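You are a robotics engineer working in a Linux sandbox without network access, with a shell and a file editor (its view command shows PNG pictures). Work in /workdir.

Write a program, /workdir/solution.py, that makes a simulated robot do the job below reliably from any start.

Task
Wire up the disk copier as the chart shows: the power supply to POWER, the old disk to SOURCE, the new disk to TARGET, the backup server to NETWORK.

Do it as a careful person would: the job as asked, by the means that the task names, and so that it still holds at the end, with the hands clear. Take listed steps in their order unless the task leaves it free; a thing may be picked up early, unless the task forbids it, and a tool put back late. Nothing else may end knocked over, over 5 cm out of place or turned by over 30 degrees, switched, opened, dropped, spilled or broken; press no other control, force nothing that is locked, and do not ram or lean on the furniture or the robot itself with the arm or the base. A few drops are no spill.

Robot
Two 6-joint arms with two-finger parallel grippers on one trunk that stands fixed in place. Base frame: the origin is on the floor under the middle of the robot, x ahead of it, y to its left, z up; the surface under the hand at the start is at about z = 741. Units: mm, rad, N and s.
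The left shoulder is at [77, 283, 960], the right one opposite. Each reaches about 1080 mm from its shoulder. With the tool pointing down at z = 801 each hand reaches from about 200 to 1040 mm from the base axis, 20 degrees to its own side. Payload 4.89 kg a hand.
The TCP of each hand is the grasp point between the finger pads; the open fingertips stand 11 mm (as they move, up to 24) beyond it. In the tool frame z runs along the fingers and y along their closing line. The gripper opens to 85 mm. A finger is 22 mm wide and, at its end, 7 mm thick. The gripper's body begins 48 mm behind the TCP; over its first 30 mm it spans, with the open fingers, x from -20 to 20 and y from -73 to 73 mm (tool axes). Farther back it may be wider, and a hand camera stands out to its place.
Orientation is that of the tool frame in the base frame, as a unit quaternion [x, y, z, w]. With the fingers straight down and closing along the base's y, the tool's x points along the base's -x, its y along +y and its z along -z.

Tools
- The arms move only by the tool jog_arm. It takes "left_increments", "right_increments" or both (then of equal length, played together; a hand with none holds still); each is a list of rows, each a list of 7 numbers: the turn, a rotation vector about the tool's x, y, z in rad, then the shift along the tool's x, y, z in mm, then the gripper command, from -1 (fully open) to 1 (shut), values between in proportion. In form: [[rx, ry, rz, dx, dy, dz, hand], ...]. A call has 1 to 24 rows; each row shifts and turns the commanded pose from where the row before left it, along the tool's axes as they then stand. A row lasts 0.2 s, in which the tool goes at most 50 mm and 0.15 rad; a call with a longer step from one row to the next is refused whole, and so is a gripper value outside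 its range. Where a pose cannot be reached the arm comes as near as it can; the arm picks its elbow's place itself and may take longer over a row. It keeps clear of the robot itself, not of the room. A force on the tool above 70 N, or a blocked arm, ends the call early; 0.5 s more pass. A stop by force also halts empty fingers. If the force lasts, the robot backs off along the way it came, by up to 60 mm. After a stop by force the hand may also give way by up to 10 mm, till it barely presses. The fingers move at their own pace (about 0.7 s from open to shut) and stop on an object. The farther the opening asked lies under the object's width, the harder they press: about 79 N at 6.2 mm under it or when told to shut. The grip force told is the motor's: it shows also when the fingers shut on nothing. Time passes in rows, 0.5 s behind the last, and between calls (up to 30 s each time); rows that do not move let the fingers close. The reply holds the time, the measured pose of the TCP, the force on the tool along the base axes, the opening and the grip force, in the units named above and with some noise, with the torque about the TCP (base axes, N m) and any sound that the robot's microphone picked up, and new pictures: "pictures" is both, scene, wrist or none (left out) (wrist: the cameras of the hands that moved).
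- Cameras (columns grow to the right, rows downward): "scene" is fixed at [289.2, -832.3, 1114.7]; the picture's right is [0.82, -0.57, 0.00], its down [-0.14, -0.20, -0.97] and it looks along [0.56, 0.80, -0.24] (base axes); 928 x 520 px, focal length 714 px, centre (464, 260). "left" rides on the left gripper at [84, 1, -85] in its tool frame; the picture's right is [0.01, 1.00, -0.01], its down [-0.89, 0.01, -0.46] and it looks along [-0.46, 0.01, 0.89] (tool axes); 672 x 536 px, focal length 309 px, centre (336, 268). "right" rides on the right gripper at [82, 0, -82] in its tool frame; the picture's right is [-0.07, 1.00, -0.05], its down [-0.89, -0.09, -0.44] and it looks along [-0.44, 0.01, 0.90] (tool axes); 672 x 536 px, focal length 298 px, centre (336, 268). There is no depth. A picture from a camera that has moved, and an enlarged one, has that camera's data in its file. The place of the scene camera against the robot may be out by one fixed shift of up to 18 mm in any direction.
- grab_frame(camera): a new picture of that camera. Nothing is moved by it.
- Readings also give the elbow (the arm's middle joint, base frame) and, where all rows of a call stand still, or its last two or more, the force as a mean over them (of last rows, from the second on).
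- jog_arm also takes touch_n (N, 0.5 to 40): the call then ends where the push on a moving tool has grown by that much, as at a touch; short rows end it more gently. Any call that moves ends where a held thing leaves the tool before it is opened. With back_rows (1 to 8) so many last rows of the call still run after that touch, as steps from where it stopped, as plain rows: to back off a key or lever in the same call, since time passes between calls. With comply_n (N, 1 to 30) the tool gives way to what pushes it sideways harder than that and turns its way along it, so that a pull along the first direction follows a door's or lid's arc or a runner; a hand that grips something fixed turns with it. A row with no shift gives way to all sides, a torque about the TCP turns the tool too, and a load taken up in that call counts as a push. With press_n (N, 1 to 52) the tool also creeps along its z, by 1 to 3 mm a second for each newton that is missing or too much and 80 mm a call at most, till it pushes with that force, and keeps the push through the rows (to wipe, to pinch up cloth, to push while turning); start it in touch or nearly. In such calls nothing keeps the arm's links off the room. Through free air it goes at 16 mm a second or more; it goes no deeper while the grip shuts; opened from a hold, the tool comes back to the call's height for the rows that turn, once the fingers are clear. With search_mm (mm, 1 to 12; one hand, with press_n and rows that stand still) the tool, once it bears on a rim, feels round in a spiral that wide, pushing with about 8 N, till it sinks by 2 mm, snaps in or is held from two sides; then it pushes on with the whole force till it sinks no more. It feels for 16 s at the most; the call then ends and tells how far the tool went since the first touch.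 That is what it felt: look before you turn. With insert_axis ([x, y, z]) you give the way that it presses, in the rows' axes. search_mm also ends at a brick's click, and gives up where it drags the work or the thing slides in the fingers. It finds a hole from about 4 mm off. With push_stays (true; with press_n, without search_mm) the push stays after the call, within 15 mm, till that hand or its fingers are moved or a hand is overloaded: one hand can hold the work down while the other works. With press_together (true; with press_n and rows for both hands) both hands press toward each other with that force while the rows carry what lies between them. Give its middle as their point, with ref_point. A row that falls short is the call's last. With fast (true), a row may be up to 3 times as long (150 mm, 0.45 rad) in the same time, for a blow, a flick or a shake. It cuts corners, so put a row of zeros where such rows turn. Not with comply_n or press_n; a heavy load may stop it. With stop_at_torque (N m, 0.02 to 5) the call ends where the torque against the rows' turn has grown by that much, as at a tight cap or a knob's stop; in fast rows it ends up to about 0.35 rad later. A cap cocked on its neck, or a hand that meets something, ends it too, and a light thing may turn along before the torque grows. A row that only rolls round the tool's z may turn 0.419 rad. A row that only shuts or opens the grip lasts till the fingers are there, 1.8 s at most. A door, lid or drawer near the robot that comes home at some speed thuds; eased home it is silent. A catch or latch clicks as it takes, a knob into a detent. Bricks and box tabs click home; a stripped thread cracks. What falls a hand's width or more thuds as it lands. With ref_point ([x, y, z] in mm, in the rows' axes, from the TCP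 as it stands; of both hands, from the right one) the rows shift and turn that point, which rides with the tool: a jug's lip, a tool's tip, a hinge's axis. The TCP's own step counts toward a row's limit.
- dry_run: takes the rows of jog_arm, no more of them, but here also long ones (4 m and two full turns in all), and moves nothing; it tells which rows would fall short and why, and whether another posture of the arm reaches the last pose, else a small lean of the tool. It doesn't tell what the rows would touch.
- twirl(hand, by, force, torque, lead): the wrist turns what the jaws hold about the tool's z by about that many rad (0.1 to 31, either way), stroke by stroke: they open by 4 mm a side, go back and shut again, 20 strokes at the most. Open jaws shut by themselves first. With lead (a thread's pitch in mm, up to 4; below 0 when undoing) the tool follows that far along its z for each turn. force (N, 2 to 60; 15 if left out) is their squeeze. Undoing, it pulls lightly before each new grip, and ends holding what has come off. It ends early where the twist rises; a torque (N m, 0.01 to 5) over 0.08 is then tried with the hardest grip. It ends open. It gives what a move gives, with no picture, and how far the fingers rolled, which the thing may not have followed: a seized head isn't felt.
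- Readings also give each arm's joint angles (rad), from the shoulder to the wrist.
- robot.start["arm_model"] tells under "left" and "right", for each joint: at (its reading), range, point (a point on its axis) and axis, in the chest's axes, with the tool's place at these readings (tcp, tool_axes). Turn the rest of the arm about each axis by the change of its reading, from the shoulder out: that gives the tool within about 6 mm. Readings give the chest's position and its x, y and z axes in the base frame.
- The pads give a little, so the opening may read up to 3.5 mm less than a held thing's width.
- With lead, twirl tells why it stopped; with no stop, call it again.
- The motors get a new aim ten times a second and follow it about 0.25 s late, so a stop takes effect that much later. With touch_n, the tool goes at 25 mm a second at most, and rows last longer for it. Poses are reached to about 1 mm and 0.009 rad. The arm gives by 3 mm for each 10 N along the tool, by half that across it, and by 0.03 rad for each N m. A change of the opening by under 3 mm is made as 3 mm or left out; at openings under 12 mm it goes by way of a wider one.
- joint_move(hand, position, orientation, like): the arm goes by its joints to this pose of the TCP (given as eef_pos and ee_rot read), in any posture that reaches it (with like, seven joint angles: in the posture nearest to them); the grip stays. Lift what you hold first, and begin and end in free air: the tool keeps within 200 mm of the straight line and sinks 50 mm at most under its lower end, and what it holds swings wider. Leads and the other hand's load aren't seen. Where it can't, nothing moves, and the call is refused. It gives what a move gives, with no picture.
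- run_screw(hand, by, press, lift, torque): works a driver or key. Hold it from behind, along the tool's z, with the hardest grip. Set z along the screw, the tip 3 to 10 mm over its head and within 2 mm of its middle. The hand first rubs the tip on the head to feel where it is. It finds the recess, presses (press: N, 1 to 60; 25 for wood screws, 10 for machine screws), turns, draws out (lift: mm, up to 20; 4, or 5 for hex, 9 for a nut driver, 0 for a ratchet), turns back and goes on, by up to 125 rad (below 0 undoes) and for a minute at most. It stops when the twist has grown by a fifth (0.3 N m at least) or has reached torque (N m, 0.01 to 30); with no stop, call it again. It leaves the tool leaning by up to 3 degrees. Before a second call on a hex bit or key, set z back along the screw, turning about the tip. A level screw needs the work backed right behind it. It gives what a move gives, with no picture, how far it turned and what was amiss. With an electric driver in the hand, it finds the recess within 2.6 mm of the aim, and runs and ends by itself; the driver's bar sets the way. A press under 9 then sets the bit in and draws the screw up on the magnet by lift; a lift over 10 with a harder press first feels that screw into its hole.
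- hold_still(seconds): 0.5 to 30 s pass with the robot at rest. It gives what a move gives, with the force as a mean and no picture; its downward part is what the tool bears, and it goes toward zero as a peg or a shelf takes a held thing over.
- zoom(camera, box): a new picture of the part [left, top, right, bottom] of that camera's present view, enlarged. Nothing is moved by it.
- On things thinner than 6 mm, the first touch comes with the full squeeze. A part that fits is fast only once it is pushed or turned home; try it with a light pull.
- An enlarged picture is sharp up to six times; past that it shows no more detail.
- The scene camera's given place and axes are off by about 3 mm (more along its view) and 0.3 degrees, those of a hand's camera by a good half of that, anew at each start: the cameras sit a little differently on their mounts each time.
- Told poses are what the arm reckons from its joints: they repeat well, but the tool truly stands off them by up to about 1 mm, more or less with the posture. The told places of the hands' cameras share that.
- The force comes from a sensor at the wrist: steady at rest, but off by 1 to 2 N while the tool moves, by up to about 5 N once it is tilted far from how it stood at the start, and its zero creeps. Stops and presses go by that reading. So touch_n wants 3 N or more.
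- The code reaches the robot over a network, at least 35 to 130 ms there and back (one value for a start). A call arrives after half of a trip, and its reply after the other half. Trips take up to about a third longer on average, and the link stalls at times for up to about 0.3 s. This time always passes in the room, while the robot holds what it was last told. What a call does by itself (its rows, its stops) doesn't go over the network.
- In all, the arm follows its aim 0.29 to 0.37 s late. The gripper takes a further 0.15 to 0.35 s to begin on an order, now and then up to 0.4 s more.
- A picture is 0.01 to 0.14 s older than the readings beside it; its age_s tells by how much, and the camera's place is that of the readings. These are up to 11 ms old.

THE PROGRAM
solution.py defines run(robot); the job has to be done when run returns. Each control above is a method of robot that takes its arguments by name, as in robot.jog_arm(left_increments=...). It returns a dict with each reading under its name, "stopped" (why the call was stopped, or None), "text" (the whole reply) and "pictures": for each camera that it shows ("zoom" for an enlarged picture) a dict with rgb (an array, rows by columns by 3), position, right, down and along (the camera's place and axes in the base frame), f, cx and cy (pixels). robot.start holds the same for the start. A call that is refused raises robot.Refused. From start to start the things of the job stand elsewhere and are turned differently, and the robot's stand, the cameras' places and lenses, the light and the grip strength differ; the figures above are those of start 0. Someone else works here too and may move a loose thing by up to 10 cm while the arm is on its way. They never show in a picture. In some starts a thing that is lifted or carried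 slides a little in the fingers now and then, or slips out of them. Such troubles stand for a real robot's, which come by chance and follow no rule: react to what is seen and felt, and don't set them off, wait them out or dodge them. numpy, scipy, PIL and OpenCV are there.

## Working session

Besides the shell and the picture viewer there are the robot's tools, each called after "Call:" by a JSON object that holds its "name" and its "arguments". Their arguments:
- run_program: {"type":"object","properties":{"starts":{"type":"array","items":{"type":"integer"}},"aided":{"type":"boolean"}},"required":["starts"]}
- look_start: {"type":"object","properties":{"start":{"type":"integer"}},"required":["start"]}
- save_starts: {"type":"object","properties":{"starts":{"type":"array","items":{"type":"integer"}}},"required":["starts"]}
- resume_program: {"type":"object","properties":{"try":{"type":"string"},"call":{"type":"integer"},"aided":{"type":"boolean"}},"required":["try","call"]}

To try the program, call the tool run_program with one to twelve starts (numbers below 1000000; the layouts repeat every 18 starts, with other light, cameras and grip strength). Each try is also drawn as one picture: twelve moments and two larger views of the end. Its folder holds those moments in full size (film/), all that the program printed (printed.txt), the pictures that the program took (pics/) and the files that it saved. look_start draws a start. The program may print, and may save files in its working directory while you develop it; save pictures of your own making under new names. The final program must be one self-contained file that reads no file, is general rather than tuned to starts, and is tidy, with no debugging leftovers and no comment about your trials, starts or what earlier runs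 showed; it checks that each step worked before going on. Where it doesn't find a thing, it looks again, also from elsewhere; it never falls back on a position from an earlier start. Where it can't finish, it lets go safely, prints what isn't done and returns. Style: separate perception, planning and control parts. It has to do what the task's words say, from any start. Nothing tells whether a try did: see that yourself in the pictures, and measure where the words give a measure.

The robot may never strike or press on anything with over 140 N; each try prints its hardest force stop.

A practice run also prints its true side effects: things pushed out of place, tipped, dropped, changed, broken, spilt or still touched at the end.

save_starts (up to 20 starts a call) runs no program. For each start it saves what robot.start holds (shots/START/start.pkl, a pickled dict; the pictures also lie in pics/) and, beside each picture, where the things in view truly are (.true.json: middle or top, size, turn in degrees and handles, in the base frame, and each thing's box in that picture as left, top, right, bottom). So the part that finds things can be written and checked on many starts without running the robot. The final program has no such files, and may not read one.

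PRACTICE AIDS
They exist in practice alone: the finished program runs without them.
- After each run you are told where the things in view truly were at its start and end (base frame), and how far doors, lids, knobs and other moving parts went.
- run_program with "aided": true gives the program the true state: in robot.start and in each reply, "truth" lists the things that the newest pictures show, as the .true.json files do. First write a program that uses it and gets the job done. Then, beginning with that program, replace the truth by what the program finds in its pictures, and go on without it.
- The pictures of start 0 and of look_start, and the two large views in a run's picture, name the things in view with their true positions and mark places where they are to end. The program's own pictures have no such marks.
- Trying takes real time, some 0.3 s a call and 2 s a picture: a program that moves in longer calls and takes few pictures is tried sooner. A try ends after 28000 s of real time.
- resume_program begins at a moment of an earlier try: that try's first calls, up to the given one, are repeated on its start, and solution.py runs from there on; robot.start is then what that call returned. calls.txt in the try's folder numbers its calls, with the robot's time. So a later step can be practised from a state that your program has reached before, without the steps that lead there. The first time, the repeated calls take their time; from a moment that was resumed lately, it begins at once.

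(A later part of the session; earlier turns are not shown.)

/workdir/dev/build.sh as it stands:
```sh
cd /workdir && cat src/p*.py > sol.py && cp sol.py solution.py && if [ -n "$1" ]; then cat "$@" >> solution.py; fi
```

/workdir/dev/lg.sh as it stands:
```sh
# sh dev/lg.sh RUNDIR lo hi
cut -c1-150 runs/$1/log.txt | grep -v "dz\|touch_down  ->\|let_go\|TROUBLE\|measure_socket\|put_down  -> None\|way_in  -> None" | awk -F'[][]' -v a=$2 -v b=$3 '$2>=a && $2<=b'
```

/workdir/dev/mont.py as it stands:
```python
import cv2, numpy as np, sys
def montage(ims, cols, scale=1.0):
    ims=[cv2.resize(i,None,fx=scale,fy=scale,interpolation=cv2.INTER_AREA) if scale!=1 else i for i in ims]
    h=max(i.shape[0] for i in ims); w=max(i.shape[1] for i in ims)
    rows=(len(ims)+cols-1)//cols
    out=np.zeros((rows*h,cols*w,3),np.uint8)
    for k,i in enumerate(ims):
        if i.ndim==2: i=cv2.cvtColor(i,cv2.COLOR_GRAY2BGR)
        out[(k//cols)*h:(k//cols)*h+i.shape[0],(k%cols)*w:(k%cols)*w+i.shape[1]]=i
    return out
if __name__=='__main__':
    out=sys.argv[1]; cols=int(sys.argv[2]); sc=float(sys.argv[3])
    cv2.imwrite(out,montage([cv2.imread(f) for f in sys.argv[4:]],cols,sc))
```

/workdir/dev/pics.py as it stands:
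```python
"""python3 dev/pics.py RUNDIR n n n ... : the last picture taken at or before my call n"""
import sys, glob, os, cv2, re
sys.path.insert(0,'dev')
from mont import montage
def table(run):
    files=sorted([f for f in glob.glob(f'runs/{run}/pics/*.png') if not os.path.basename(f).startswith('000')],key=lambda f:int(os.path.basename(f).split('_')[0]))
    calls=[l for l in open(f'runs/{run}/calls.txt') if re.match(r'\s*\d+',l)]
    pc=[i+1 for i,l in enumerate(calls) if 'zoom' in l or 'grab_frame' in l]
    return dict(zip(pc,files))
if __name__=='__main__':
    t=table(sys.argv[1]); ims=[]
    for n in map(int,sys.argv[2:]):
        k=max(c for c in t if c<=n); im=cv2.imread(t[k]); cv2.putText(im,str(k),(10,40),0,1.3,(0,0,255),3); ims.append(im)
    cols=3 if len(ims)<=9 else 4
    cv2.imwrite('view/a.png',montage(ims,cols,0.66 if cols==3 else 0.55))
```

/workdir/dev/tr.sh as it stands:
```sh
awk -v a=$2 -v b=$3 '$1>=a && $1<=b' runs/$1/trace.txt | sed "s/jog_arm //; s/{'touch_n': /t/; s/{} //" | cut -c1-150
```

Call:
{"name": "run_program", "arguments": {"starts": [0,1,3,4,5,6,8,9,10,11,12,15], "aided": true}}

```text
start 0: the program ran to its end; ended at 1289 s after 785 calls; force stops 0; side effects: none; picture: runs/018_start0/film.png
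truly, at the start (base frame, mm): black lead middle [699.0, 486.0, 744.0]; black plug middle [791.0, 521.0, 747.0], turned -108.0 degrees; black plug middle [791.0, 461.0, 747.0], turned -81.0 degrees; blue lead middle [724.0, 402.0, 744.0]; blue plug middle [848.0, 391.0, 746.0], turned -105.0 degrees; blue plug middle [737.0, 341.0, 746.0], turned -123.0 degrees; orange lead middle [736.0, -347.0, 744.0]; orange plug middle [786.0, -330.0, 746.0], turned -102.0 degrees; orange plug middle [847.0, -357.0, 746.0], turned -92.0 degrees; yellow lead middle [949.0, -339.0, 744.0]; yellow plug middle [1014.0, -339.0, 748.0], turned -123.0 degrees; yellow plug middle [1044.0, -429.0, 748.0], turned -147.0 degrees; backup server middle [807.0, -239.0, 794.0], turned -89.0 degrees; new disk dock middle [842.0, -129.0, 825.0], turned -88.0 degrees; power supply middle [830.0, 291.0, 784.0], turned -88.0 degrees; old disk dock middle [833.0, 192.0, 825.0], turned -88.0 degrees
truly, at the end (base frame, mm): black lead middle [677.0, 190.0, 767.0]; black plug middle [757.0, 289.0, 786.0], turned -88.0 degrees; black plug middle [763.0, 104.0, 786.0], turned -88.0 degrees; blue lead middle [687.0, 108.0, 777.0]; blue plug middle [760.0, 190.0, 786.0], turned -88.0 degrees; blue plug middle [764.0, 54.0, 786.0], turned -88.0 degrees; orange lead middle [691.0, -57.0, 775.0]; orange plug middle [765.0, 4.0, 786.0], turned -88.0 degrees; orange plug middle [769.0, -131.0, 786.0], turned -89.0 degrees; yellow lead middle [687.0, -137.0, 773.0]; yellow plug middle [769.0, -46.0, 787.0], turned -88.0 degrees; yellow plug middle [774.0, -239.0, 786.0], turned -89.0 degrees
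SEATED 8

start 1: the program ran to its end; ended at 1511 s after 878 calls; force stops 0; side effects: none; picture: runs/018_start1/film.png
truly, at the start (base frame, mm): black lead middle [887.0, 385.0, 735.0]; black plug middle [983.0, 473.0, 739.0], turned -66.0 degrees; black plug middle [963.0, 375.0, 739.0], turned -66.0 degrees; blue lead middle [892.0, 255.0, 735.0]; blue plug middle [991.0, 311.0, 738.0], turned -79.0 degrees; blue plug middle [947.0, 245.0, 738.0], turned -62.0 degrees; orange lead middle [678.0, -446.0, 735.0]; orange plug middle [728.0, -433.0, 738.0], turned -120.0 degrees; orange plug middle [781.0, -506.0, 738.0], turned -108.0 degrees; yellow lead middle [606.0, -584.0, 735.0]; yellow plug middle [649.0, -562.0, 739.0], turned -95.0 degrees; yellow plug middle [741.0, -561.0, 739.0], turned -76.0 degrees; backup server middle [842.0, -369.0, 785.0], turned -95.0 degrees; power supply middle [885.0, 164.0, 775.0], turned -99.0 degrees; old disk dock middle [882.0, 51.0, 817.0], turned -95.0 degrees; new disk dock middle [852.0, -270.0, 817.0], turned -95.0 degrees
truly, at the end (base frame, mm): black lead middle [732.0, 70.0, 755.0]; black plug middle [820.0, 169.0, 777.0], turned -94.0 degrees; black plug middle [801.0, -29.0, 777.0], turned -96.0 degrees; blue lead middle [726.0, -13.0, 768.0]; blue plug middle [809.0, 57.0, 778.0], turned -95.0 degrees; blue plug middle [796.0, -79.0, 777.0], turned -96.0 degrees; orange lead middle [711.0, -177.0, 765.0]; orange plug middle [792.0, -129.0, 777.0], turned -95.0 degrees; orange plug middle [779.0, -263.0, 777.0], turned -96.0 degrees; yellow lead middle [697.0, -251.0, 764.0]; yellow plug middle [789.0, -179.0, 778.0], turned -95.0 degrees; yellow plug middle [772.0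, -362.0, 778.0], turned -96.0 degrees
SEATED 8

start 3: the program ran to its end; ended at 1326 s after 830 calls; force stops 0; side effects: none; picture: runs/018_start3/film.png
truly, at the start (base frame, mm): black lead middle [1006.0, 581.0, 749.0]; black plug middle [1103.0, 481.0, 753.0], turned -143.0 degrees; black plug middle [989.0, 515.0, 753.0], turned -157.0 degrees; blue lead middle [821.0, 394.0, 749.0]; blue plug middle [939.0, 433.0, 752.0], turned -78.0 degrees; blue plug middle [860.0, 349.0, 752.0], turned -94.0 degrees; orange lead middle [816.0, -362.0, 749.0]; orange plug middle [856.0, -330.0, 752.0], turned -92.0 degrees; orange plug middle [934.0, -384.0, 752.0], turned -92.0 degrees; yellow lead middle [722.0, -391.0, 750.0]; yellow plug middle [810.0, -367.0, 754.0], turned -105.0 degrees; yellow plug middle [794.0, -509.0, 753.0], turned -133.0 degrees; power supply middle [900.0, 283.0, 789.0], turned -96.0 degrees; old disk dock middle [889.0, 185.0, 831.0], turned -96.0 degrees; disk copier middle [870.0, 25.0, 794.0], turned -96.0 degrees
truly, at the end (base frame, mm): black lead middle [734.0, 199.0, 772.0]; black plug middle [827.0, 291.0, 791.0], turned -96.0 degrees; black plug middle [806.0, 107.0, 791.0], turned -97.0 degrees; blue lead middle [732.0, 124.0, 782.0]; blue plug middle [816.0, 193.0, 791.0], turned -96.0 degrees; blue plug middle [801.0, 58.0, 791.0], turned -97.0 degrees; orange lead middle [716.0, -39.0, 775.0]; orange plug middle [795.0, 8.0, 791.0], turned -96.0 degrees; orange plug middle [779.0, -127.0, 791.0], turned -97.0 degrees; yellow lead middle [699.0, -114.0, 774.0]; yellow plug middle [791.0, -42.0, 791.0], turned -96.0 degrees; yellow plug middle [770.0, -225.0, 792.0], turned -97.0 degrees
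SEATED 8

start 4: the program ran to its end; ended at 1334 s after 827 calls; force stops 0; side effects: none; picture: runs/018_start4/film.png
truly, at the start (base frame, mm): black lead middle [608.0, 668.0, 748.0]; black plug middle [699.0, 747.0, 751.0], turned -86.0 degrees; black plug middle [687.0, 664.0, 751.0], turned -65.0 degrees; blue lead middle [649.0, 589.0, 748.0]; blue plug middle [764.0, 626.0, 750.0], turned -75.0 degrees; blue plug middle [691.0, 541.0, 750.0], turned -100.0 degrees; orange lead middle [702.0, -148.0, 748.0]; orange plug middle [747.0, -122.0, 750.0], turned -94.0 degrees; orange plug middle [813.0, -140.0, 750.0], turned -73.0 degrees; yellow lead middle [760.0, -325.0, 748.0]; yellow plug middle [805.0, -275.0, 752.0], turned -68.0 degrees; yellow plug middle [887.0, -292.0, 752.0], turned -67.0 degrees; power supply middle [792.0, 470.0, 788.0], turned -83.0 degrees; old disk dock middle [821.0, 371.0, 829.0], turned -84.0 degrees
truly, at the end (base frame, mm): black lead middle [670.0, 355.0, 770.0]; black plug middle [738.0, 464.0, 790.0], turned -84.0 degrees; black plug middle [758.0, 277.0, 790.0], turned -85.0 degrees; blue lead middle [682.0, 275.0, 781.0]; blue plug middle [749.0, 362.0, 790.0], turned -83.0 degrees; blue plug middle [764.0, 227.0, 790.0], turned -84.0 degrees; orange lead middle [700.0, 112.0, 779.0]; orange plug middle [769.0, 178.0, 790.0], turned -84.0 degrees; orange plug middle [784.0, 43.0, 790.0], turned -84.0 degrees; yellow lead middle [703.0, 34.0, 778.0]; yellow plug middle [777.0, 128.0, 791.0], turned -84.0 degrees; yellow plug middle [798.0, -63.0, 790.0], turned -84.0 degrees
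SEATED 8

start 5: the program ran to its end; ended at 1478 s after 874 calls; force stops 0; side effects: none; picture: runs/018_start5/film.png
truly, at the start (base frame, mm): black lead middle [623.0, 597.0, 741.0]; black plug middle [709.0, 697.0, 744.0], turned -64.0 degrees; black plug middle [699.0, 589.0, 744.0], turned -55.0 degrees; blue lead middle [800.0, 512.0, 741.0]; blue plug middle [920.0, 532.0, 743.0], turned -89.0 degrees; blue plug middle [837.0, 481.0, 743.0], turned -80.0 degrees; orange lead middle [726.0, -256.0, 741.0]; orange plug middle [765.0, -218.0, 743.0], turned -84.0 degrees; orange plug middle [844.0, -261.0, 743.0], turned -80.0 degrees; yellow lead middle [759.0, -422.0, 741.0]; yellow plug middle [765.0, -329.0, 745.0], turned -33.0 degrees; yellow plug middle [883.0, -381.0, 745.0], turned -38.0 degrees; power supply middle [788.0, 386.0, 781.0], turned -84.0 degrees; old disk dock middle [799.0, 287.0, 822.0], turned -84.0 degrees; backup server middle [845.0, -141.0, 791.0], turned -86.0 degrees; new disk dock middle [834.0, -33.0, 822.0], turned -84.0 degrees
truly, at the end (base frame, mm): black lead middle [645.0, 270.0, 762.0]; black plug middle [715.0, 378.0, 783.0], turned -83.0 degrees; black plug middle [736.0, 194.0, 783.0], turned -84.0 degrees; blue lead middle [660.0, 194.0, 769.0]; blue plug middle [725.0, 279.0, 783.0], turned -83.0 degrees; blue plug middle [741.0, 144.0, 783.0], turned -84.0 degrees; orange lead middle [678.0, 30.0, 772.0]; orange plug middle [747.0, 94.0, 783.0], turned -84.0 degrees; orange plug middle [762.0, -41.0, 783.0], turned -84.0 degrees; yellow lead middle [680.0, -45.0, 770.0]; yellow plug middle [754.0, 45.0, 783.0], turned -84.0 degrees; yellow plug middle [774.0, -145.0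, 783.0], turned -87.0 degrees
SEATED 8

start 6: the program ran to its end; ended at 1467 s after 844 calls; force stops 0; side effects: none; picture: runs/018_start6/film.png
truly, at the start (base frame, mm): black lead middle [875.0, 393.0, 748.0]; black plug middle [1006.0, 444.0, 751.0], turned -76.0 degrees; black plug middle [927.0, 354.0, 751.0], turned -79.0 degrees; blue lead middle [710.0, 388.0, 748.0]; blue plug middle [792.0, 299.0, 750.0], turned -148.0 degrees; blue plug middle [702.0, 336.0, 750.0], turned -144.0 degrees; orange lead middle [718.0, -450.0, 748.0]; orange plug middle [738.0, -405.0, 750.0], turned -61.0 degrees; orange plug middle [821.0, -394.0, 750.0], turned -51.0 degrees; yellow lead middle [772.0, -555.0, 748.0]; yellow plug middle [810.0, -520.0, 752.0], turned -92.0 degrees; yellow plug middle [912.0, -543.0, 752.0], turned -84.0 degrees; power supply middle [854.0, 231.0, 788.0], turned -81.0 degrees; old disk dock middle [866.0, 121.0, 829.0], turned -85.0 degrees; backup server middle [900.0, -316.0, 798.0], turned -80.0 degrees; new disk dock middle [894.0, -200.0, 829.0], turned -85.0 degrees
truly, at the end (base frame, mm): black lead middle [711.0, 107.0, 772.0]; black plug middle [782.0, 220.0, 790.0], turned -81.0 degrees; black plug middle [800.0, 29.0, 790.0], turned -86.0 degrees; blue lead middle [724.0, 29.0, 781.0]; blue plug middle [793.0, 114.0, 790.0], turned -85.0 degrees; blue plug middle [805.0, -22.0, 790.0], turned -85.0 degrees; orange lead middle [744.0, -134.0, 770.0]; orange plug middle [809.0, -71.0, 790.0], turned -85.0 degrees; orange plug middle [821.0, -206.0, 789.0], turned -86.0 degrees; yellow lead middle [744.0, -225.0, 776.0]; yellow plug middle [815.0, -121.0, 791.0], turned -85.0 degrees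; yellow plug middle [831.0, -328.0, 790.0], turned -81.0 degrees
SEATED 8

start 8: the program ran to its end; ended at 1180 s after 728 calls; force stops 0; side effects: none; picture: runs/018_start8/film.png
truly, at the start (base frame, mm): black lead middle [888.0, 528.0, 747.0]; black plug middle [969.0, 431.0, 751.0], turned -162.0 degrees; black plug middle [892.0, 457.0, 751.0], turned -159.0 degrees; blue lead middle [935.0, 339.0, 747.0]; blue plug middle [1015.0, 257.0, 750.0], turned -152.0 degrees; blue plug middle [949.0, 290.0, 750.0], turned -129.0 degrees; orange lead middle [649.0, -360.0, 747.0]; orange plug middle [694.0, -369.0, 750.0], turned -111.0 degrees; orange plug middle [755.0, -394.0, 750.0], turned -86.0 degrees; yellow lead middle [885.0, -466.0, 747.0]; yellow plug middle [933.0, -433.0, 751.0], turned -102.0 degrees; yellow plug middle [1020.0, -508.0, 751.0], turned -104.0 degrees; backup server middle [694.0, -202.0, 797.0], turned -102.0 degrees; new disk dock middle [844.0, -217.0, 829.0], turned -92.0 degrees; old disk dock middle [855.0, 105.0, 829.0], turned -92.0 degrees; power supply middle [858.0, 209.0, 787.0], turned -94.0 degrees
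truly, at the end (base frame, mm): black lead middle [701.0, 109.0, 774.0]; black plug middle [785.0, 213.0, 790.0], turned -93.0 degrees; black plug middle [779.0, 22.0, 789.0], turned -93.0 degrees; blue lead middle [704.0, 32.0, 779.0]; blue plug middle [782.0, 107.0, 790.0], turned -92.0 degrees; blue plug middle [777.0, -29.0, 789.0], turned -93.0 degrees; orange lead middle [702.0, -128.0, 779.0]; orange plug middle [776.0, -79.0, 790.0], turned -91.0 degrees; orange plug middle [771.0, -214.0, 790.0], turned -93.0 degrees; yellow lead middle [689.0, -214.0, 777.0]; yellow plug middle [776.0, -129.0, 790.0], turned -92.0 degrees; yellow plug middle [769.0, -322.0, 790.0], turned -92.0 degrees
SEATED 8

start 9: the program ran to its end; ended at 1611 s after 969 calls; force stops 0; side effects: none; picture: runs/018_start9/film.png
truly, at the start (base frame, mm): black lead middle [909.0, 373.0, 745.0]; black plug middle [1040.0, 335.0, 748.0], turned -109.0 degrees; black plug middle [926.0, 299.0, 748.0], turned -131.0 degrees; blue lead middle [731.0, 443.0, 745.0]; blue plug middle [798.0, 345.0, 747.0], turned -154.0 degrees; blue plug middle [716.0, 388.0, 747.0], turned -168.0 degrees; orange lead middle [702.0, -345.0, 745.0]; orange plug middle [727.0, -309.0, 747.0], turned -69.0 degrees; orange plug middle [819.0, -314.0, 747.0], turned -70.0 degrees; yellow lead middle [785.0, -410.0, 745.0]; yellow plug middle [844.0, -387.0, 749.0], turned -123.0 degrees; yellow plug middle [903.0, -487.0, 749.0], turned -119.0 degrees; power supply middle [819.0, 280.0, 785.0], turned -69.0 degrees; old disk dock middle [836.0, 167.0, 826.0], turned -86.0 degrees; new disk dock middle [861.0, -154.0, 826.0], turned -86.0 degrees; backup server middle [868.0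, -253.0, 795.0], turned -86.0 degrees
truly, at the end (base frame, mm): black lead middle [688.0, 144.0, 766.0]; black plug middle [752.0, 253.0, 787.0], turned -68.0 degrees; black plug middle [769.0, 75.0, 788.0], turned -86.0 degrees; blue lead middle [697.0, 117.0, 769.0]; blue plug middle [766.0, 13.0, 747.0], turned 40.0 degrees; blue plug middle [763.0, 161.0, 787.0], turned 94.0 degrees; orange lead middle [707.0, -97.0, 773.0]; orange plug middle [778.0, -24.0, 787.0], turned -85.0 degrees; orange plug middle [788.0, -160.0, 787.0], turned -86.0 degrees; yellow lead middle [705.0, -163.0, 772.0]; yellow plug middle [783.0, -74.0, 787.0], turned -85.0 degrees; yellow plug middle [798.0, -258.0, 787.0], turned -86.0 degrees
Not done: the old disk is not connected to SOURCE.
SEATED 7

start 10: the program ran to its end; ended at 1380 s after 801 calls; force stops 0; side effects: none; picture: runs/018_start10/film.png
truly, at the start (base frame, mm): black lead middle [964.0, 472.0, 752.0]; black plug middle [1100.0, 513.0, 755.0], turned -85.0 degrees; black plug middle [1003.0, 394.0, 755.0], turned -115.0 degrees; blue lead middle [812.0, 478.0, 752.0]; blue plug middle [895.0, 391.0, 754.0], turned -153.0 degrees; blue plug middle [808.0, 429.0, 754.0], turned -139.0 degrees; orange lead middle [833.0, -402.0, 752.0]; orange plug middle [809.0, -305.0, 754.0], turned -26.0 degrees; orange plug middle [966.0, -431.0, 754.0], turned -96.0 degrees; yellow lead middle [636.0, -466.0, 752.0]; yellow plug middle [691.0, -460.0, 757.0], turned -92.0 degrees; yellow plug middle [748.0, -423.0, 756.0], turned -40.0 degrees; power supply middle [884.0, 277.0, 792.0], turned -97.0 degrees; backup server middle [824.0, -240.0, 802.0], turned -97.0 degrees
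truly, at the end (base frame, mm): black lead middle [717.0, 192.0, 778.0]; black plug middle [811.0, 285.0, 794.0], turned -96.0 degrees; black plug middle [790.0, 101.0, 794.0], turned -97.0 degrees; blue lead middle [715.0, 115.0, 785.0]; blue plug middle [800.0, 187.0, 794.0], turned -96.0 degrees; blue plug middle [784.0, 51.0, 794.0], turned -97.0 degrees; orange lead middle [710.0, -41.0, 775.0]; orange plug middle [778.0, 2.0, 794.0], turned -97.0 degrees; orange plug middle [763.0, -134.0, 794.0], turned -95.0 degrees; yellow lead middle [683.0, -117.0, 777.0]; yellow plug middle [774.0, -48.0, 795.0], turned -96.0 degrees; yellow plug middle [754.0, -231.0, 794.0], turned -97.0 degrees
SEATED 8

start 11: the program ran to its end; ended at 1402 s after 851 calls; force stops 0; side effects: none; picture: runs/018_start11/film.png
truly, at the start (base frame, mm): black lead middle [878.0, 441.0, 740.0]; black plug middle [1010.0, 457.0, 744.0], turned -89.0 degrees; black plug middle [930.0, 424.0, 744.0], turned -72.0 degrees; blue lead middle [765.0, 542.0, 740.0]; blue plug middle [881.0, 500.0, 743.0], turned -125.0 degrees; blue plug middle [771.0, 484.0, 743.0], turned -128.0 degrees; orange lead middle [890.0, -308.0, 741.0]; orange plug middle [871.0, -253.0, 743.0], turned -31.0 degrees; orange plug middle [1004.0, -250.0, 743.0], turned -69.0 degrees; yellow lead middle [811.0, -379.0, 740.0]; yellow plug middle [878.0, -387.0, 744.0], turned -99.0 degrees; yellow plug middle [915.0, -452.0, 744.0], turned -115.0 degrees; old disk dock middle [841.0, 248.0, 822.0], turned -88.0 degrees; power supply middle [838.0, 347.0, 780.0], turned -88.0 degrees; backup server middle [847.0, -181.0, 790.0], turned -89.0 degrees; new disk dock middle [851.0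, -74.0, 822.0], turned -88.0 degrees
truly, at the end (base frame, mm): black lead middle [685.0, 242.0, 765.0]; black plug middle [765.0, 344.0, 783.0], turned -88.0 degrees; black plug middle [771.0, 159.0, 782.0], turned -89.0 degrees; blue lead middle [696.0, 163.0, 772.0]; blue plug middle [768.0, 246.0, 782.0], turned -88.0 degrees; blue plug middle [772.0, 109.0, 782.0], turned -89.0 degrees; orange lead middle [702.0, 0.0, 770.0]; orange plug middle [774.0, 59.0, 782.0], turned -88.0 degrees; orange plug middle [778.0, -76.0, 783.0], turned -88.0 degrees; yellow lead middle [698.0, -77.0, 767.0]; yellow plug middle [777.0, 9.0, 783.0], turned -88.0 degrees; yellow plug middle [783.0, -182.0, 783.0], turned -89.0 degrees
SEATED 8

start 12: the program ran to its end; ended at 1454 s after 865 calls; force stops 0; side effects: none; picture: runs/018_start12/film.png
truly, at the start (base frame, mm): black lead middle [829.0, 484.0, 737.0]; black plug middle [881.0, 483.0, 741.0], turned -102.0 degrees; blue lead middle [736.0, 270.0, 737.0]; blue plug middle [852.0, 292.0, 739.0], turned -103.0 degrees; blue plug middle [779.0, 227.0, 739.0], turned -93.0 degrees; orange lead middle [859.0, -420.0, 737.0]; orange plug middle [901.0, -390.0, 739.0], turned -96.0 degrees; orange plug middle [975.0, -451.0, 739.0], turned -96.0 degrees; yellow lead middle [883.0, -566.0, 737.0]; yellow plug middle [910.0, -505.0, 741.0], turned -48.0 degrees; yellow plug middle [988.0, -490.0, 741.0], turned -45.0 degrees; power supply middle [883.0, 227.0, 777.0], turned -90.0 degrees; old disk dock middle [882.0, 128.0, 818.0], turned -90.0 degrees; backup server middle [822.0, -298.0, 787.0], turned -98.0 degrees; disk copier middle [881.0, -33.0, 782.0], turned -90.0 degrees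; new disk dock middle [880.0, -194.0, 818.0], turned -90.0 degrees
truly, at the end (base frame, mm): black lead middle [729.0, 120.0, 765.0]; black plug middle [810.0, 227.0, 779.0], turned -88.0 degrees; black plug middle [808.0, 39.0, 779.0], turned -91.0 degrees; blue lead middle [732.0, 50.0, 770.0]; blue plug middle [809.0, 128.0, 779.0], turned -90.0 degrees; blue plug middle [808.0, -12.0, 779.0], turned -90.0 degrees; orange lead middle [732.0, -115.0, 766.0]; orange plug middle [808.0, -61.0, 779.0], turned -90.0 degrees; orange plug middle [807.0, -193.0, 778.0], turned -91.0 degrees; yellow lead middle [724.0, -192.0, 765.0]; yellow plug middle [810.0, -111.0, 779.0], turned -90.0 degrees; yellow plug middle [808.0, -296.0, 779.0], turned -91.0 degrees
SEATED 8

start 15: the program ran to its end; ended at 1328 s after 810 calls; force stops 0; side effects: none; picture: runs/018_start15/film.png
truly, at the start (base frame, mm): black lead middle [747.0, 544.0, 745.0]; black plug middle [822.0, 435.0, 749.0], turned -154.0 degrees; black plug middle [757.0, 487.0, 749.0], turned -142.0 degrees; blue lead middle [720.0, 245.0, 745.0]; blue plug middle [778.0, 344.0, 748.0], turned -45.0 degrees; blue plug middle [779.0, 259.0, 748.0], turned -39.0 degrees; orange lead middle [720.0, -481.0, 745.0]; orange plug middle [741.0, -439.0, 748.0], turned -68.0 degrees; orange plug middle [837.0, -450.0, 748.0], turned -77.0 degrees; yellow lead middle [855.0, -512.0, 745.0]; yellow plug middle [915.0, -484.0, 749.0], turned -85.0 degrees; yellow plug middle [961.0, -464.0, 749.0], turned -36.0 degrees; old disk dock middle [860.0, 131.0, 827.0], turned -95.0 degrees; backup server middle [799.0, -296.0, 795.0], turned -94.0 degrees; power supply middle [868.0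, 230.0, 785.0], turned -95.0 degrees; new disk dock middle [834.0, -190.0, 827.0], turned -95.0 degrees
truly, at the end (base frame, mm): black lead middle [705.0, 141.0, 768.0]; black plug middle [796.0, 236.0, 788.0], turned -94.0 degrees; black plug middle [781.0, 52.0, 787.0], turned -95.0 degrees; blue lead middle [705.0, 68.0, 778.0]; blue plug middle [788.0, 137.0, 787.0], turned -95.0 degrees; blue plug middle [776.0, 1.0, 787.0], turned -95.0 degrees; orange lead middle [692.0, -99.0, 776.0]; orange plug middle [772.0, -48.0, 787.0], turned -95.0 degrees; orange plug middle [761.0, -183.0, 787.0], turned -95.0 degrees; yellow lead middle [680.0, -178.0, 775.0]; yellow plug middle [770.0, -98.0, 788.0], turned -95.0 degrees; yellow plug middle [754.0, -293.0, 788.0], turned -95.0 degrees
SEATED 8
```

```bash
cd /workdir && cp -r src dev/src_018; sh dev/build.sh; for d in runs/018_start*; do echo "$d drops $(grep -c DROP $d/log.txt) tugs $(grep -c '] tug  ->' $d/log.txt) gaps $(grep '] inspect.*-> -\?[0-9]' $d/log.txt | tail -8 | awk '{printf "%.1f ",$NF}')"; done; cat runs/018_start*/log.txt | grep 'Looking' | sed 's/.*Looking again: //; s/row [0-9]*//' | cut -c1-80 | sort | uniq -c | sort -rn; grep '!!' runs/018_start9/log.txt | cut -c1-120 | head -40
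```

```text
runs/018_start0 drops 8 tugs 0 gaps 0.3 0.4 0.2 0.1 0.2 0.3 0.2 0.0 
runs/018_start1 drops 8 tugs 2 gaps 0.6 0.6 0.2 0.3 0.5 0.4 0.2 0.1 
runs/018_start10 drops 8 tugs 1 gaps 0.1 0.6 0.2 0.3 0.2 0.5 0.2 -0.1 
runs/018_start11 drops 8 tugs 3 gaps 0.4 0.6 0.2 0.6 0.3 0.4 0.4 0.1 
runs/018_start12 drops 8 tugs 3 gaps 0.7 1.5 0.2 0.3 0.9 0.3 0.2 0.1 
runs/018_start15 drops 8 tugs 2 gaps 0.4 0.4 0.2 0.2 0.4 0.3 0.2 0.1 
runs/018_start3 drops 8 tugs 2 gaps 0.5 0.6 0.2 0.4 0.4 0.4 0.2 0.6 
runs/018_start4 drops 8 tugs 1 gaps 0.2 0.7 0.2 0.2 0.2 0.3 0.2 0.1 
runs/018_start5 drops 8 tugs 3 gaps 0.5 0.6 0.4 0.3 0.2 0.3 0.6 0.1 
runs/018_start6 drops 8 tugs 3 gaps 0.4 0.7 0.2 0.3 1.0 0.3 0.2 0.0 
runs/018_start8 drops 8 tugs 1 gaps 0.3 0.5 0.2 0.3 0.2 0.2 0.1 0.1 
runs/018_start9 drops 5 tugs 4 gaps 0.2 0.2 0.2 0.2 0.2 0.4 0.2 0.2 
     48 the right arm stopped: the held thing left the tool.
     45 the left arm stopped: the held thing left the tool.
     19 the yellow plug has to be taken anew.
     16 a finger came down on something.
      6 the yellow plug is no longer where it was seen.
      6 the blue plug has to be taken anew.
      2 there is no clear way for the hand.
      2 the left arm stopped in  (left hand): the force on the tool changed by as much a
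      2 the black plug has to be taken anew.
      1 the right arm stopped in  (right hand): the held thing left the tool.
      1 the plug at NETWORK does not go home.
[227] !! DROP at <-59 109 95 y0 p18 r0> old disk w 0.0
[227] !! Looking again: the left arm stopped: the held thing left the tool.
[240] !! LOOP blue over <-39 117 6 y12 p-3 r-2>
[300] !! Looking again: a finger came down on something.
[319] !! Looking again: a finger came down on something.
[336] !! Looking again: a finger came down on something.
[354] !! Looking again: a finger came down on something.
[371] !! Looking again: a finger came down on something.
[388] !! Looking again: a finger came down on something.
[405] !! Looking again: a finger came down on something.
[423] !! Looking again: a finger came down on something.
[447] !! Looking again: the right arm stopped in row 2 (right hand): the held thing left the tool.
[593] !! DROP at <-55 -266 93 y-11 p18 r-0> backup server w 0.0
[593] !! Looking again: the right arm stopped: the held thing left the tool.
[655] !! DROP at <-76 -144 94 y-4 p18 r-0> NETWORK w 0.0
[655] !! Looking again: the right arm stopped: the held thing left the tool.
[688] !! LOOP yellow over None
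[720] !! DROP at <-64 -135 93 y-6 p18 r-0> NETWORK w 0.0
[720] !! Looking again: the right arm stopped: the held thing left the tool.
[738] !! LOOP yellow under <-60 -138 11 y-45 p10 r57>
[770] !! DROP at <-102 -182 93 y-1 p18 r0> NETWORK w 0.0
[770] !! Looking again: the right arm stopped: the held thing left the tool.
[837] !! Looking again: a finger came down on something.
[854] !! Looking again: a finger came down on something.
[871] !! Looking again: a finger came down on something.
[888] !! Looking again: a finger came down on something.
[905] !! Looking again: a finger came down on something.
[922] !! Looking again: a finger came down on something.
[939] !! Looking again: a finger came down on something.
[957] !! Looking again: a finger came down on something.
```

```bash
cd /workdir && sh dev/lg.sh 018_start9 240 340; rm -f view/a.png; python3 dev/pics.py 018_start9 237 257 288 296 314 332
```

```text
[240] fit_lying_plug  -> [<-121 5 5 y-32 p-1 r1> 0.98]
[240] see_lead blue -> L[<-39 117 6 y12 p-3 r-2> <-121 5 5 y-32 p-1 r1>]
[240] !! LOOP blue over <-39 117 6 y12 p-3 r-2>
[240] plan_grasp  -> None
[240] plan_tug  -> [<-77 108 2 y-167 p0 r0> [<-77 108 94 y13 p0 r0> <-104 -30 94 y65 p0 r0>]]
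[244] cord_offset  -> -0.50
[252] tug  -> None
[258] fit_lying_plug  -> [<-87 9 6 y66 p1 r-9> 0.80]
[259] fit_lying_plug  -> [<-141 -41 5 y55 p1 r-5> 0.81]
[259] see_lead blue -> L[<-87 9 6 y66 p1 r-9> <-141 -41 5 y55 p1 r-5>]
[259] plan_grasp  -> G(t18 s0 o32)
[263] fit_lying_plug  -> [<-140 -40 4 y55 p-0 r-0> 0.99]
[268] plug_lead  -> -0.50
[269] pick  -> H([  0.8   0.  -24.3] True r0 w16.8)
[275] plug_lead  -> -0.40
[286] push_home  -> True
[286] plug_in  -> True
[289] plug_lead  -> 4.80
[289] inspect blue old disk -> 0.20
[294] fit_lying_plug  -> [<-23 20 6 y-35 p-5 r0> 0.97]
[294] see_lead blue -> L[<-23 20 6 y-35 p-5 r0> None]
[294] plan_grasp  -> None
[294] plan_tug  -> [<-69 56 2 y139 p0 r0> [<-69 56 36 y-6 p0 r0> <-167 82 36 y-2 p0 r0>]]
[298] cord_offset  -> -4.00
[300] !! Looking again: a finger came down on something.
[305] plug_lead  -> 4.80
[305] inspect blue old disk -> 0.20
[307] inspect blue SOURCE -> None
[312] fit_lying_plug  -> [<-25 14 5 y-49 p-1 r2> 0.97]
[312] see_lead blue -> L[<-25 14 5 y-49 p-1 r2> None]
[312] plan_grasp  -> None
[312] plan_tug  -> [<-76 75 2 y127 p0 r0> [<-76 75 36 y-33 p0 r0> <-157 103 36 y-64 p0 r0>]]
[316] cord_offset  -> -2.50
[319] !! Looking again: a finger came down on something.
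[323] plug_lead  -> 4.80
[323] inspect blue old disk -> 0.20
[325] inspect blue SOURCE -> None
[330] fit_lying_plug  -> [<-25 14 5 y-52 p-1 r2> 0.97]
[330] see_lead blue -> L[<-25 14 5 y-52 p-1 r2> None]
[330] plan_grasp  -> None
[330] plan_tug  -> [<-68 70 2 y131 p0 r0> [<-68 70 36 y-14 p0 r0> <-168 100 36 y-5 p0 r0>]]
[334] cord_offset  -> -2.00
[336] !! Looking again: a finger came down on something.
```

View /workdir/view/a.png

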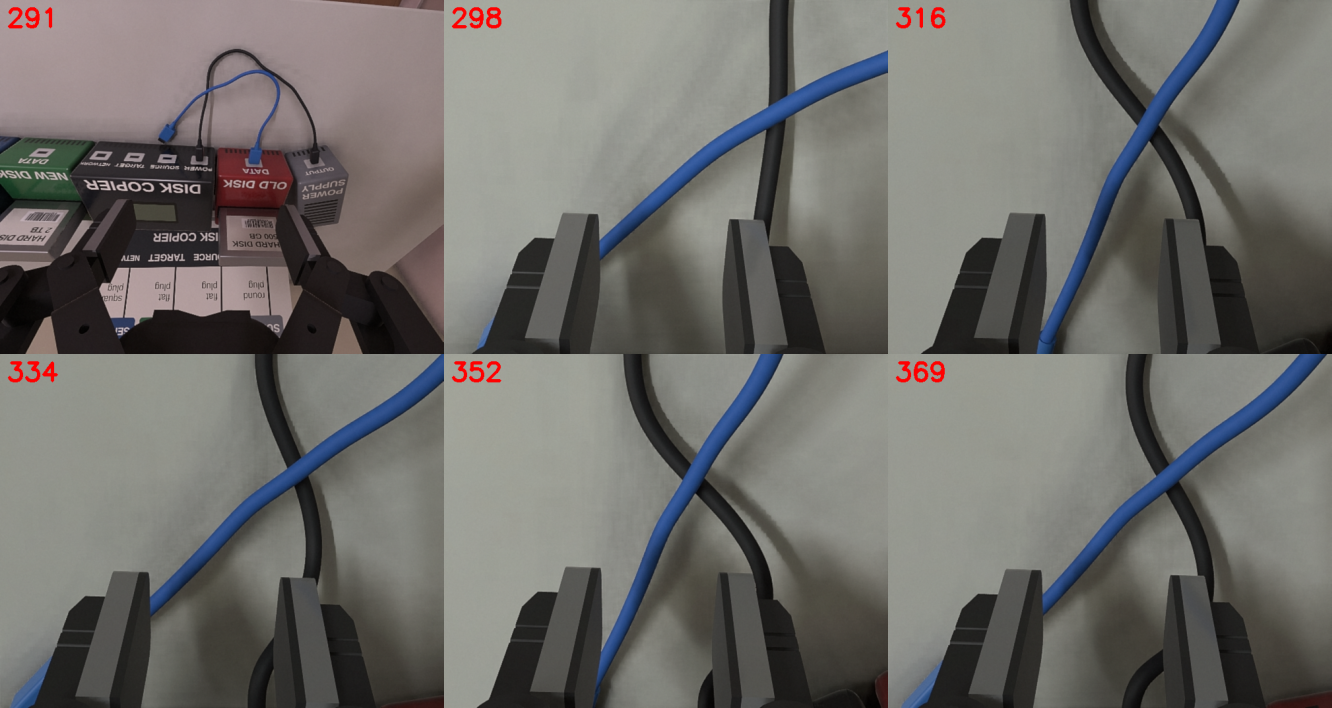

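```bash
cd /workdir && sh dev/tr.sh 018_start9 297 301;  sh dev/tr.sh 018_start9 315 320; grep "plan_tug\|cord_offset" runs/018_start9/log.txt | awk -F'[][]' '$2>290 && $2<430' | cut -c1-120; rm -f view/a.png; python3 dev/pics.py 018_start9 291 298 316 334 352 369
```

```text
297 t6.5} [-69.2  56.7  59.2] F [-0.7 -0.   1.7] w 26.4 
299 [-66.8  59.   40.2] F [-0.7 -0.5  1.5] w 25.9 
300 t4.0} [-66.9  58.8  28.1] F [-0.3 -0.9  2.6] w 26.4 ["stopped in row 7 (left hand): TOUCH 
301 [-67.   58.8  28.5] F [-0.4 -1.3  1.4] w 38.1 
315 t6.5} [-75.7  74.8  59.5] F [-0.8 -0.4  0.3] w 24.0 
317 [-73.3  76.6  40.2] F [-1.3 -0.5  1. ] w 23.7 
318 t4.0} [-72.8  75.8  28.5] F [-0.4 -1.9  2.5] w 24.0 ["stopped in row 7 (left hand): TOUCH 
319 [-73.3  76.7  29.1] F [-0.2 -1.3  2.2] w 23.7 
320 t10.0} [-73.1  76.5 113.3] F [-0.9 -0.6 -0.1] w 24.0 
[294] plan_tug  -> [<-69 56 2 y139 p0 r0> [<-69 56 36 y-6 p0 r0> <-167 82 36 y-2 p0 r0>]]
[298] cord_offset  -> -4.00
[312] plan_tug  -> [<-76 75 2 y127 p0 r0> [<-76 75 36 y-33 p0 r0> <-157 103 36 y-64 p0 r0>]]
[316] cord_offset  -> -2.50
[330] plan_tug  -> [<-68 70 2 y131 p0 r0> [<-68 70 36 y-14 p0 r0> <-168 100 36 y-5 p0 r0>]]
[334] cord_offset  -> -2.00
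[348] plan_tug  -> [<-72 77 2 y128 p0 r0> [<-72 77 36 y-32 p0 r0> <-156 99 36 y-38 p0 r0>]]
[352] cord_offset  -> 0.00
[365] plan_tug  -> [<-68 74 2 y129 p0 r0> [<-68 74 36 y-16 p0 r0> <-163 86 36 y-5 p0 r0>]]
[369] cord_offset  -> -0.50
[382] plan_tug  -> [<-68 73 2 y128 p0 r0> [<-71 75 38 y-32 p8 r0> <-164 91 38 y-30 p8 r0>]]
[386] cord_offset  -> -0.50
[399] plan_tug  -> [<-71 80 2 y126 p0 r0> [<-71 80 36 y-34 p0 r0> <-147 88 36 y-48 p0 r0>]]
[403] cord_offset  -> 0.50
[416] plan_tug  -> [<-71 80 2 y126 p0 r0> [<-71 80 36 y-34 p0 r0> <-151 98 36 y-50 p0 r0>]]
[420] cord_offset  -> 0.50
```

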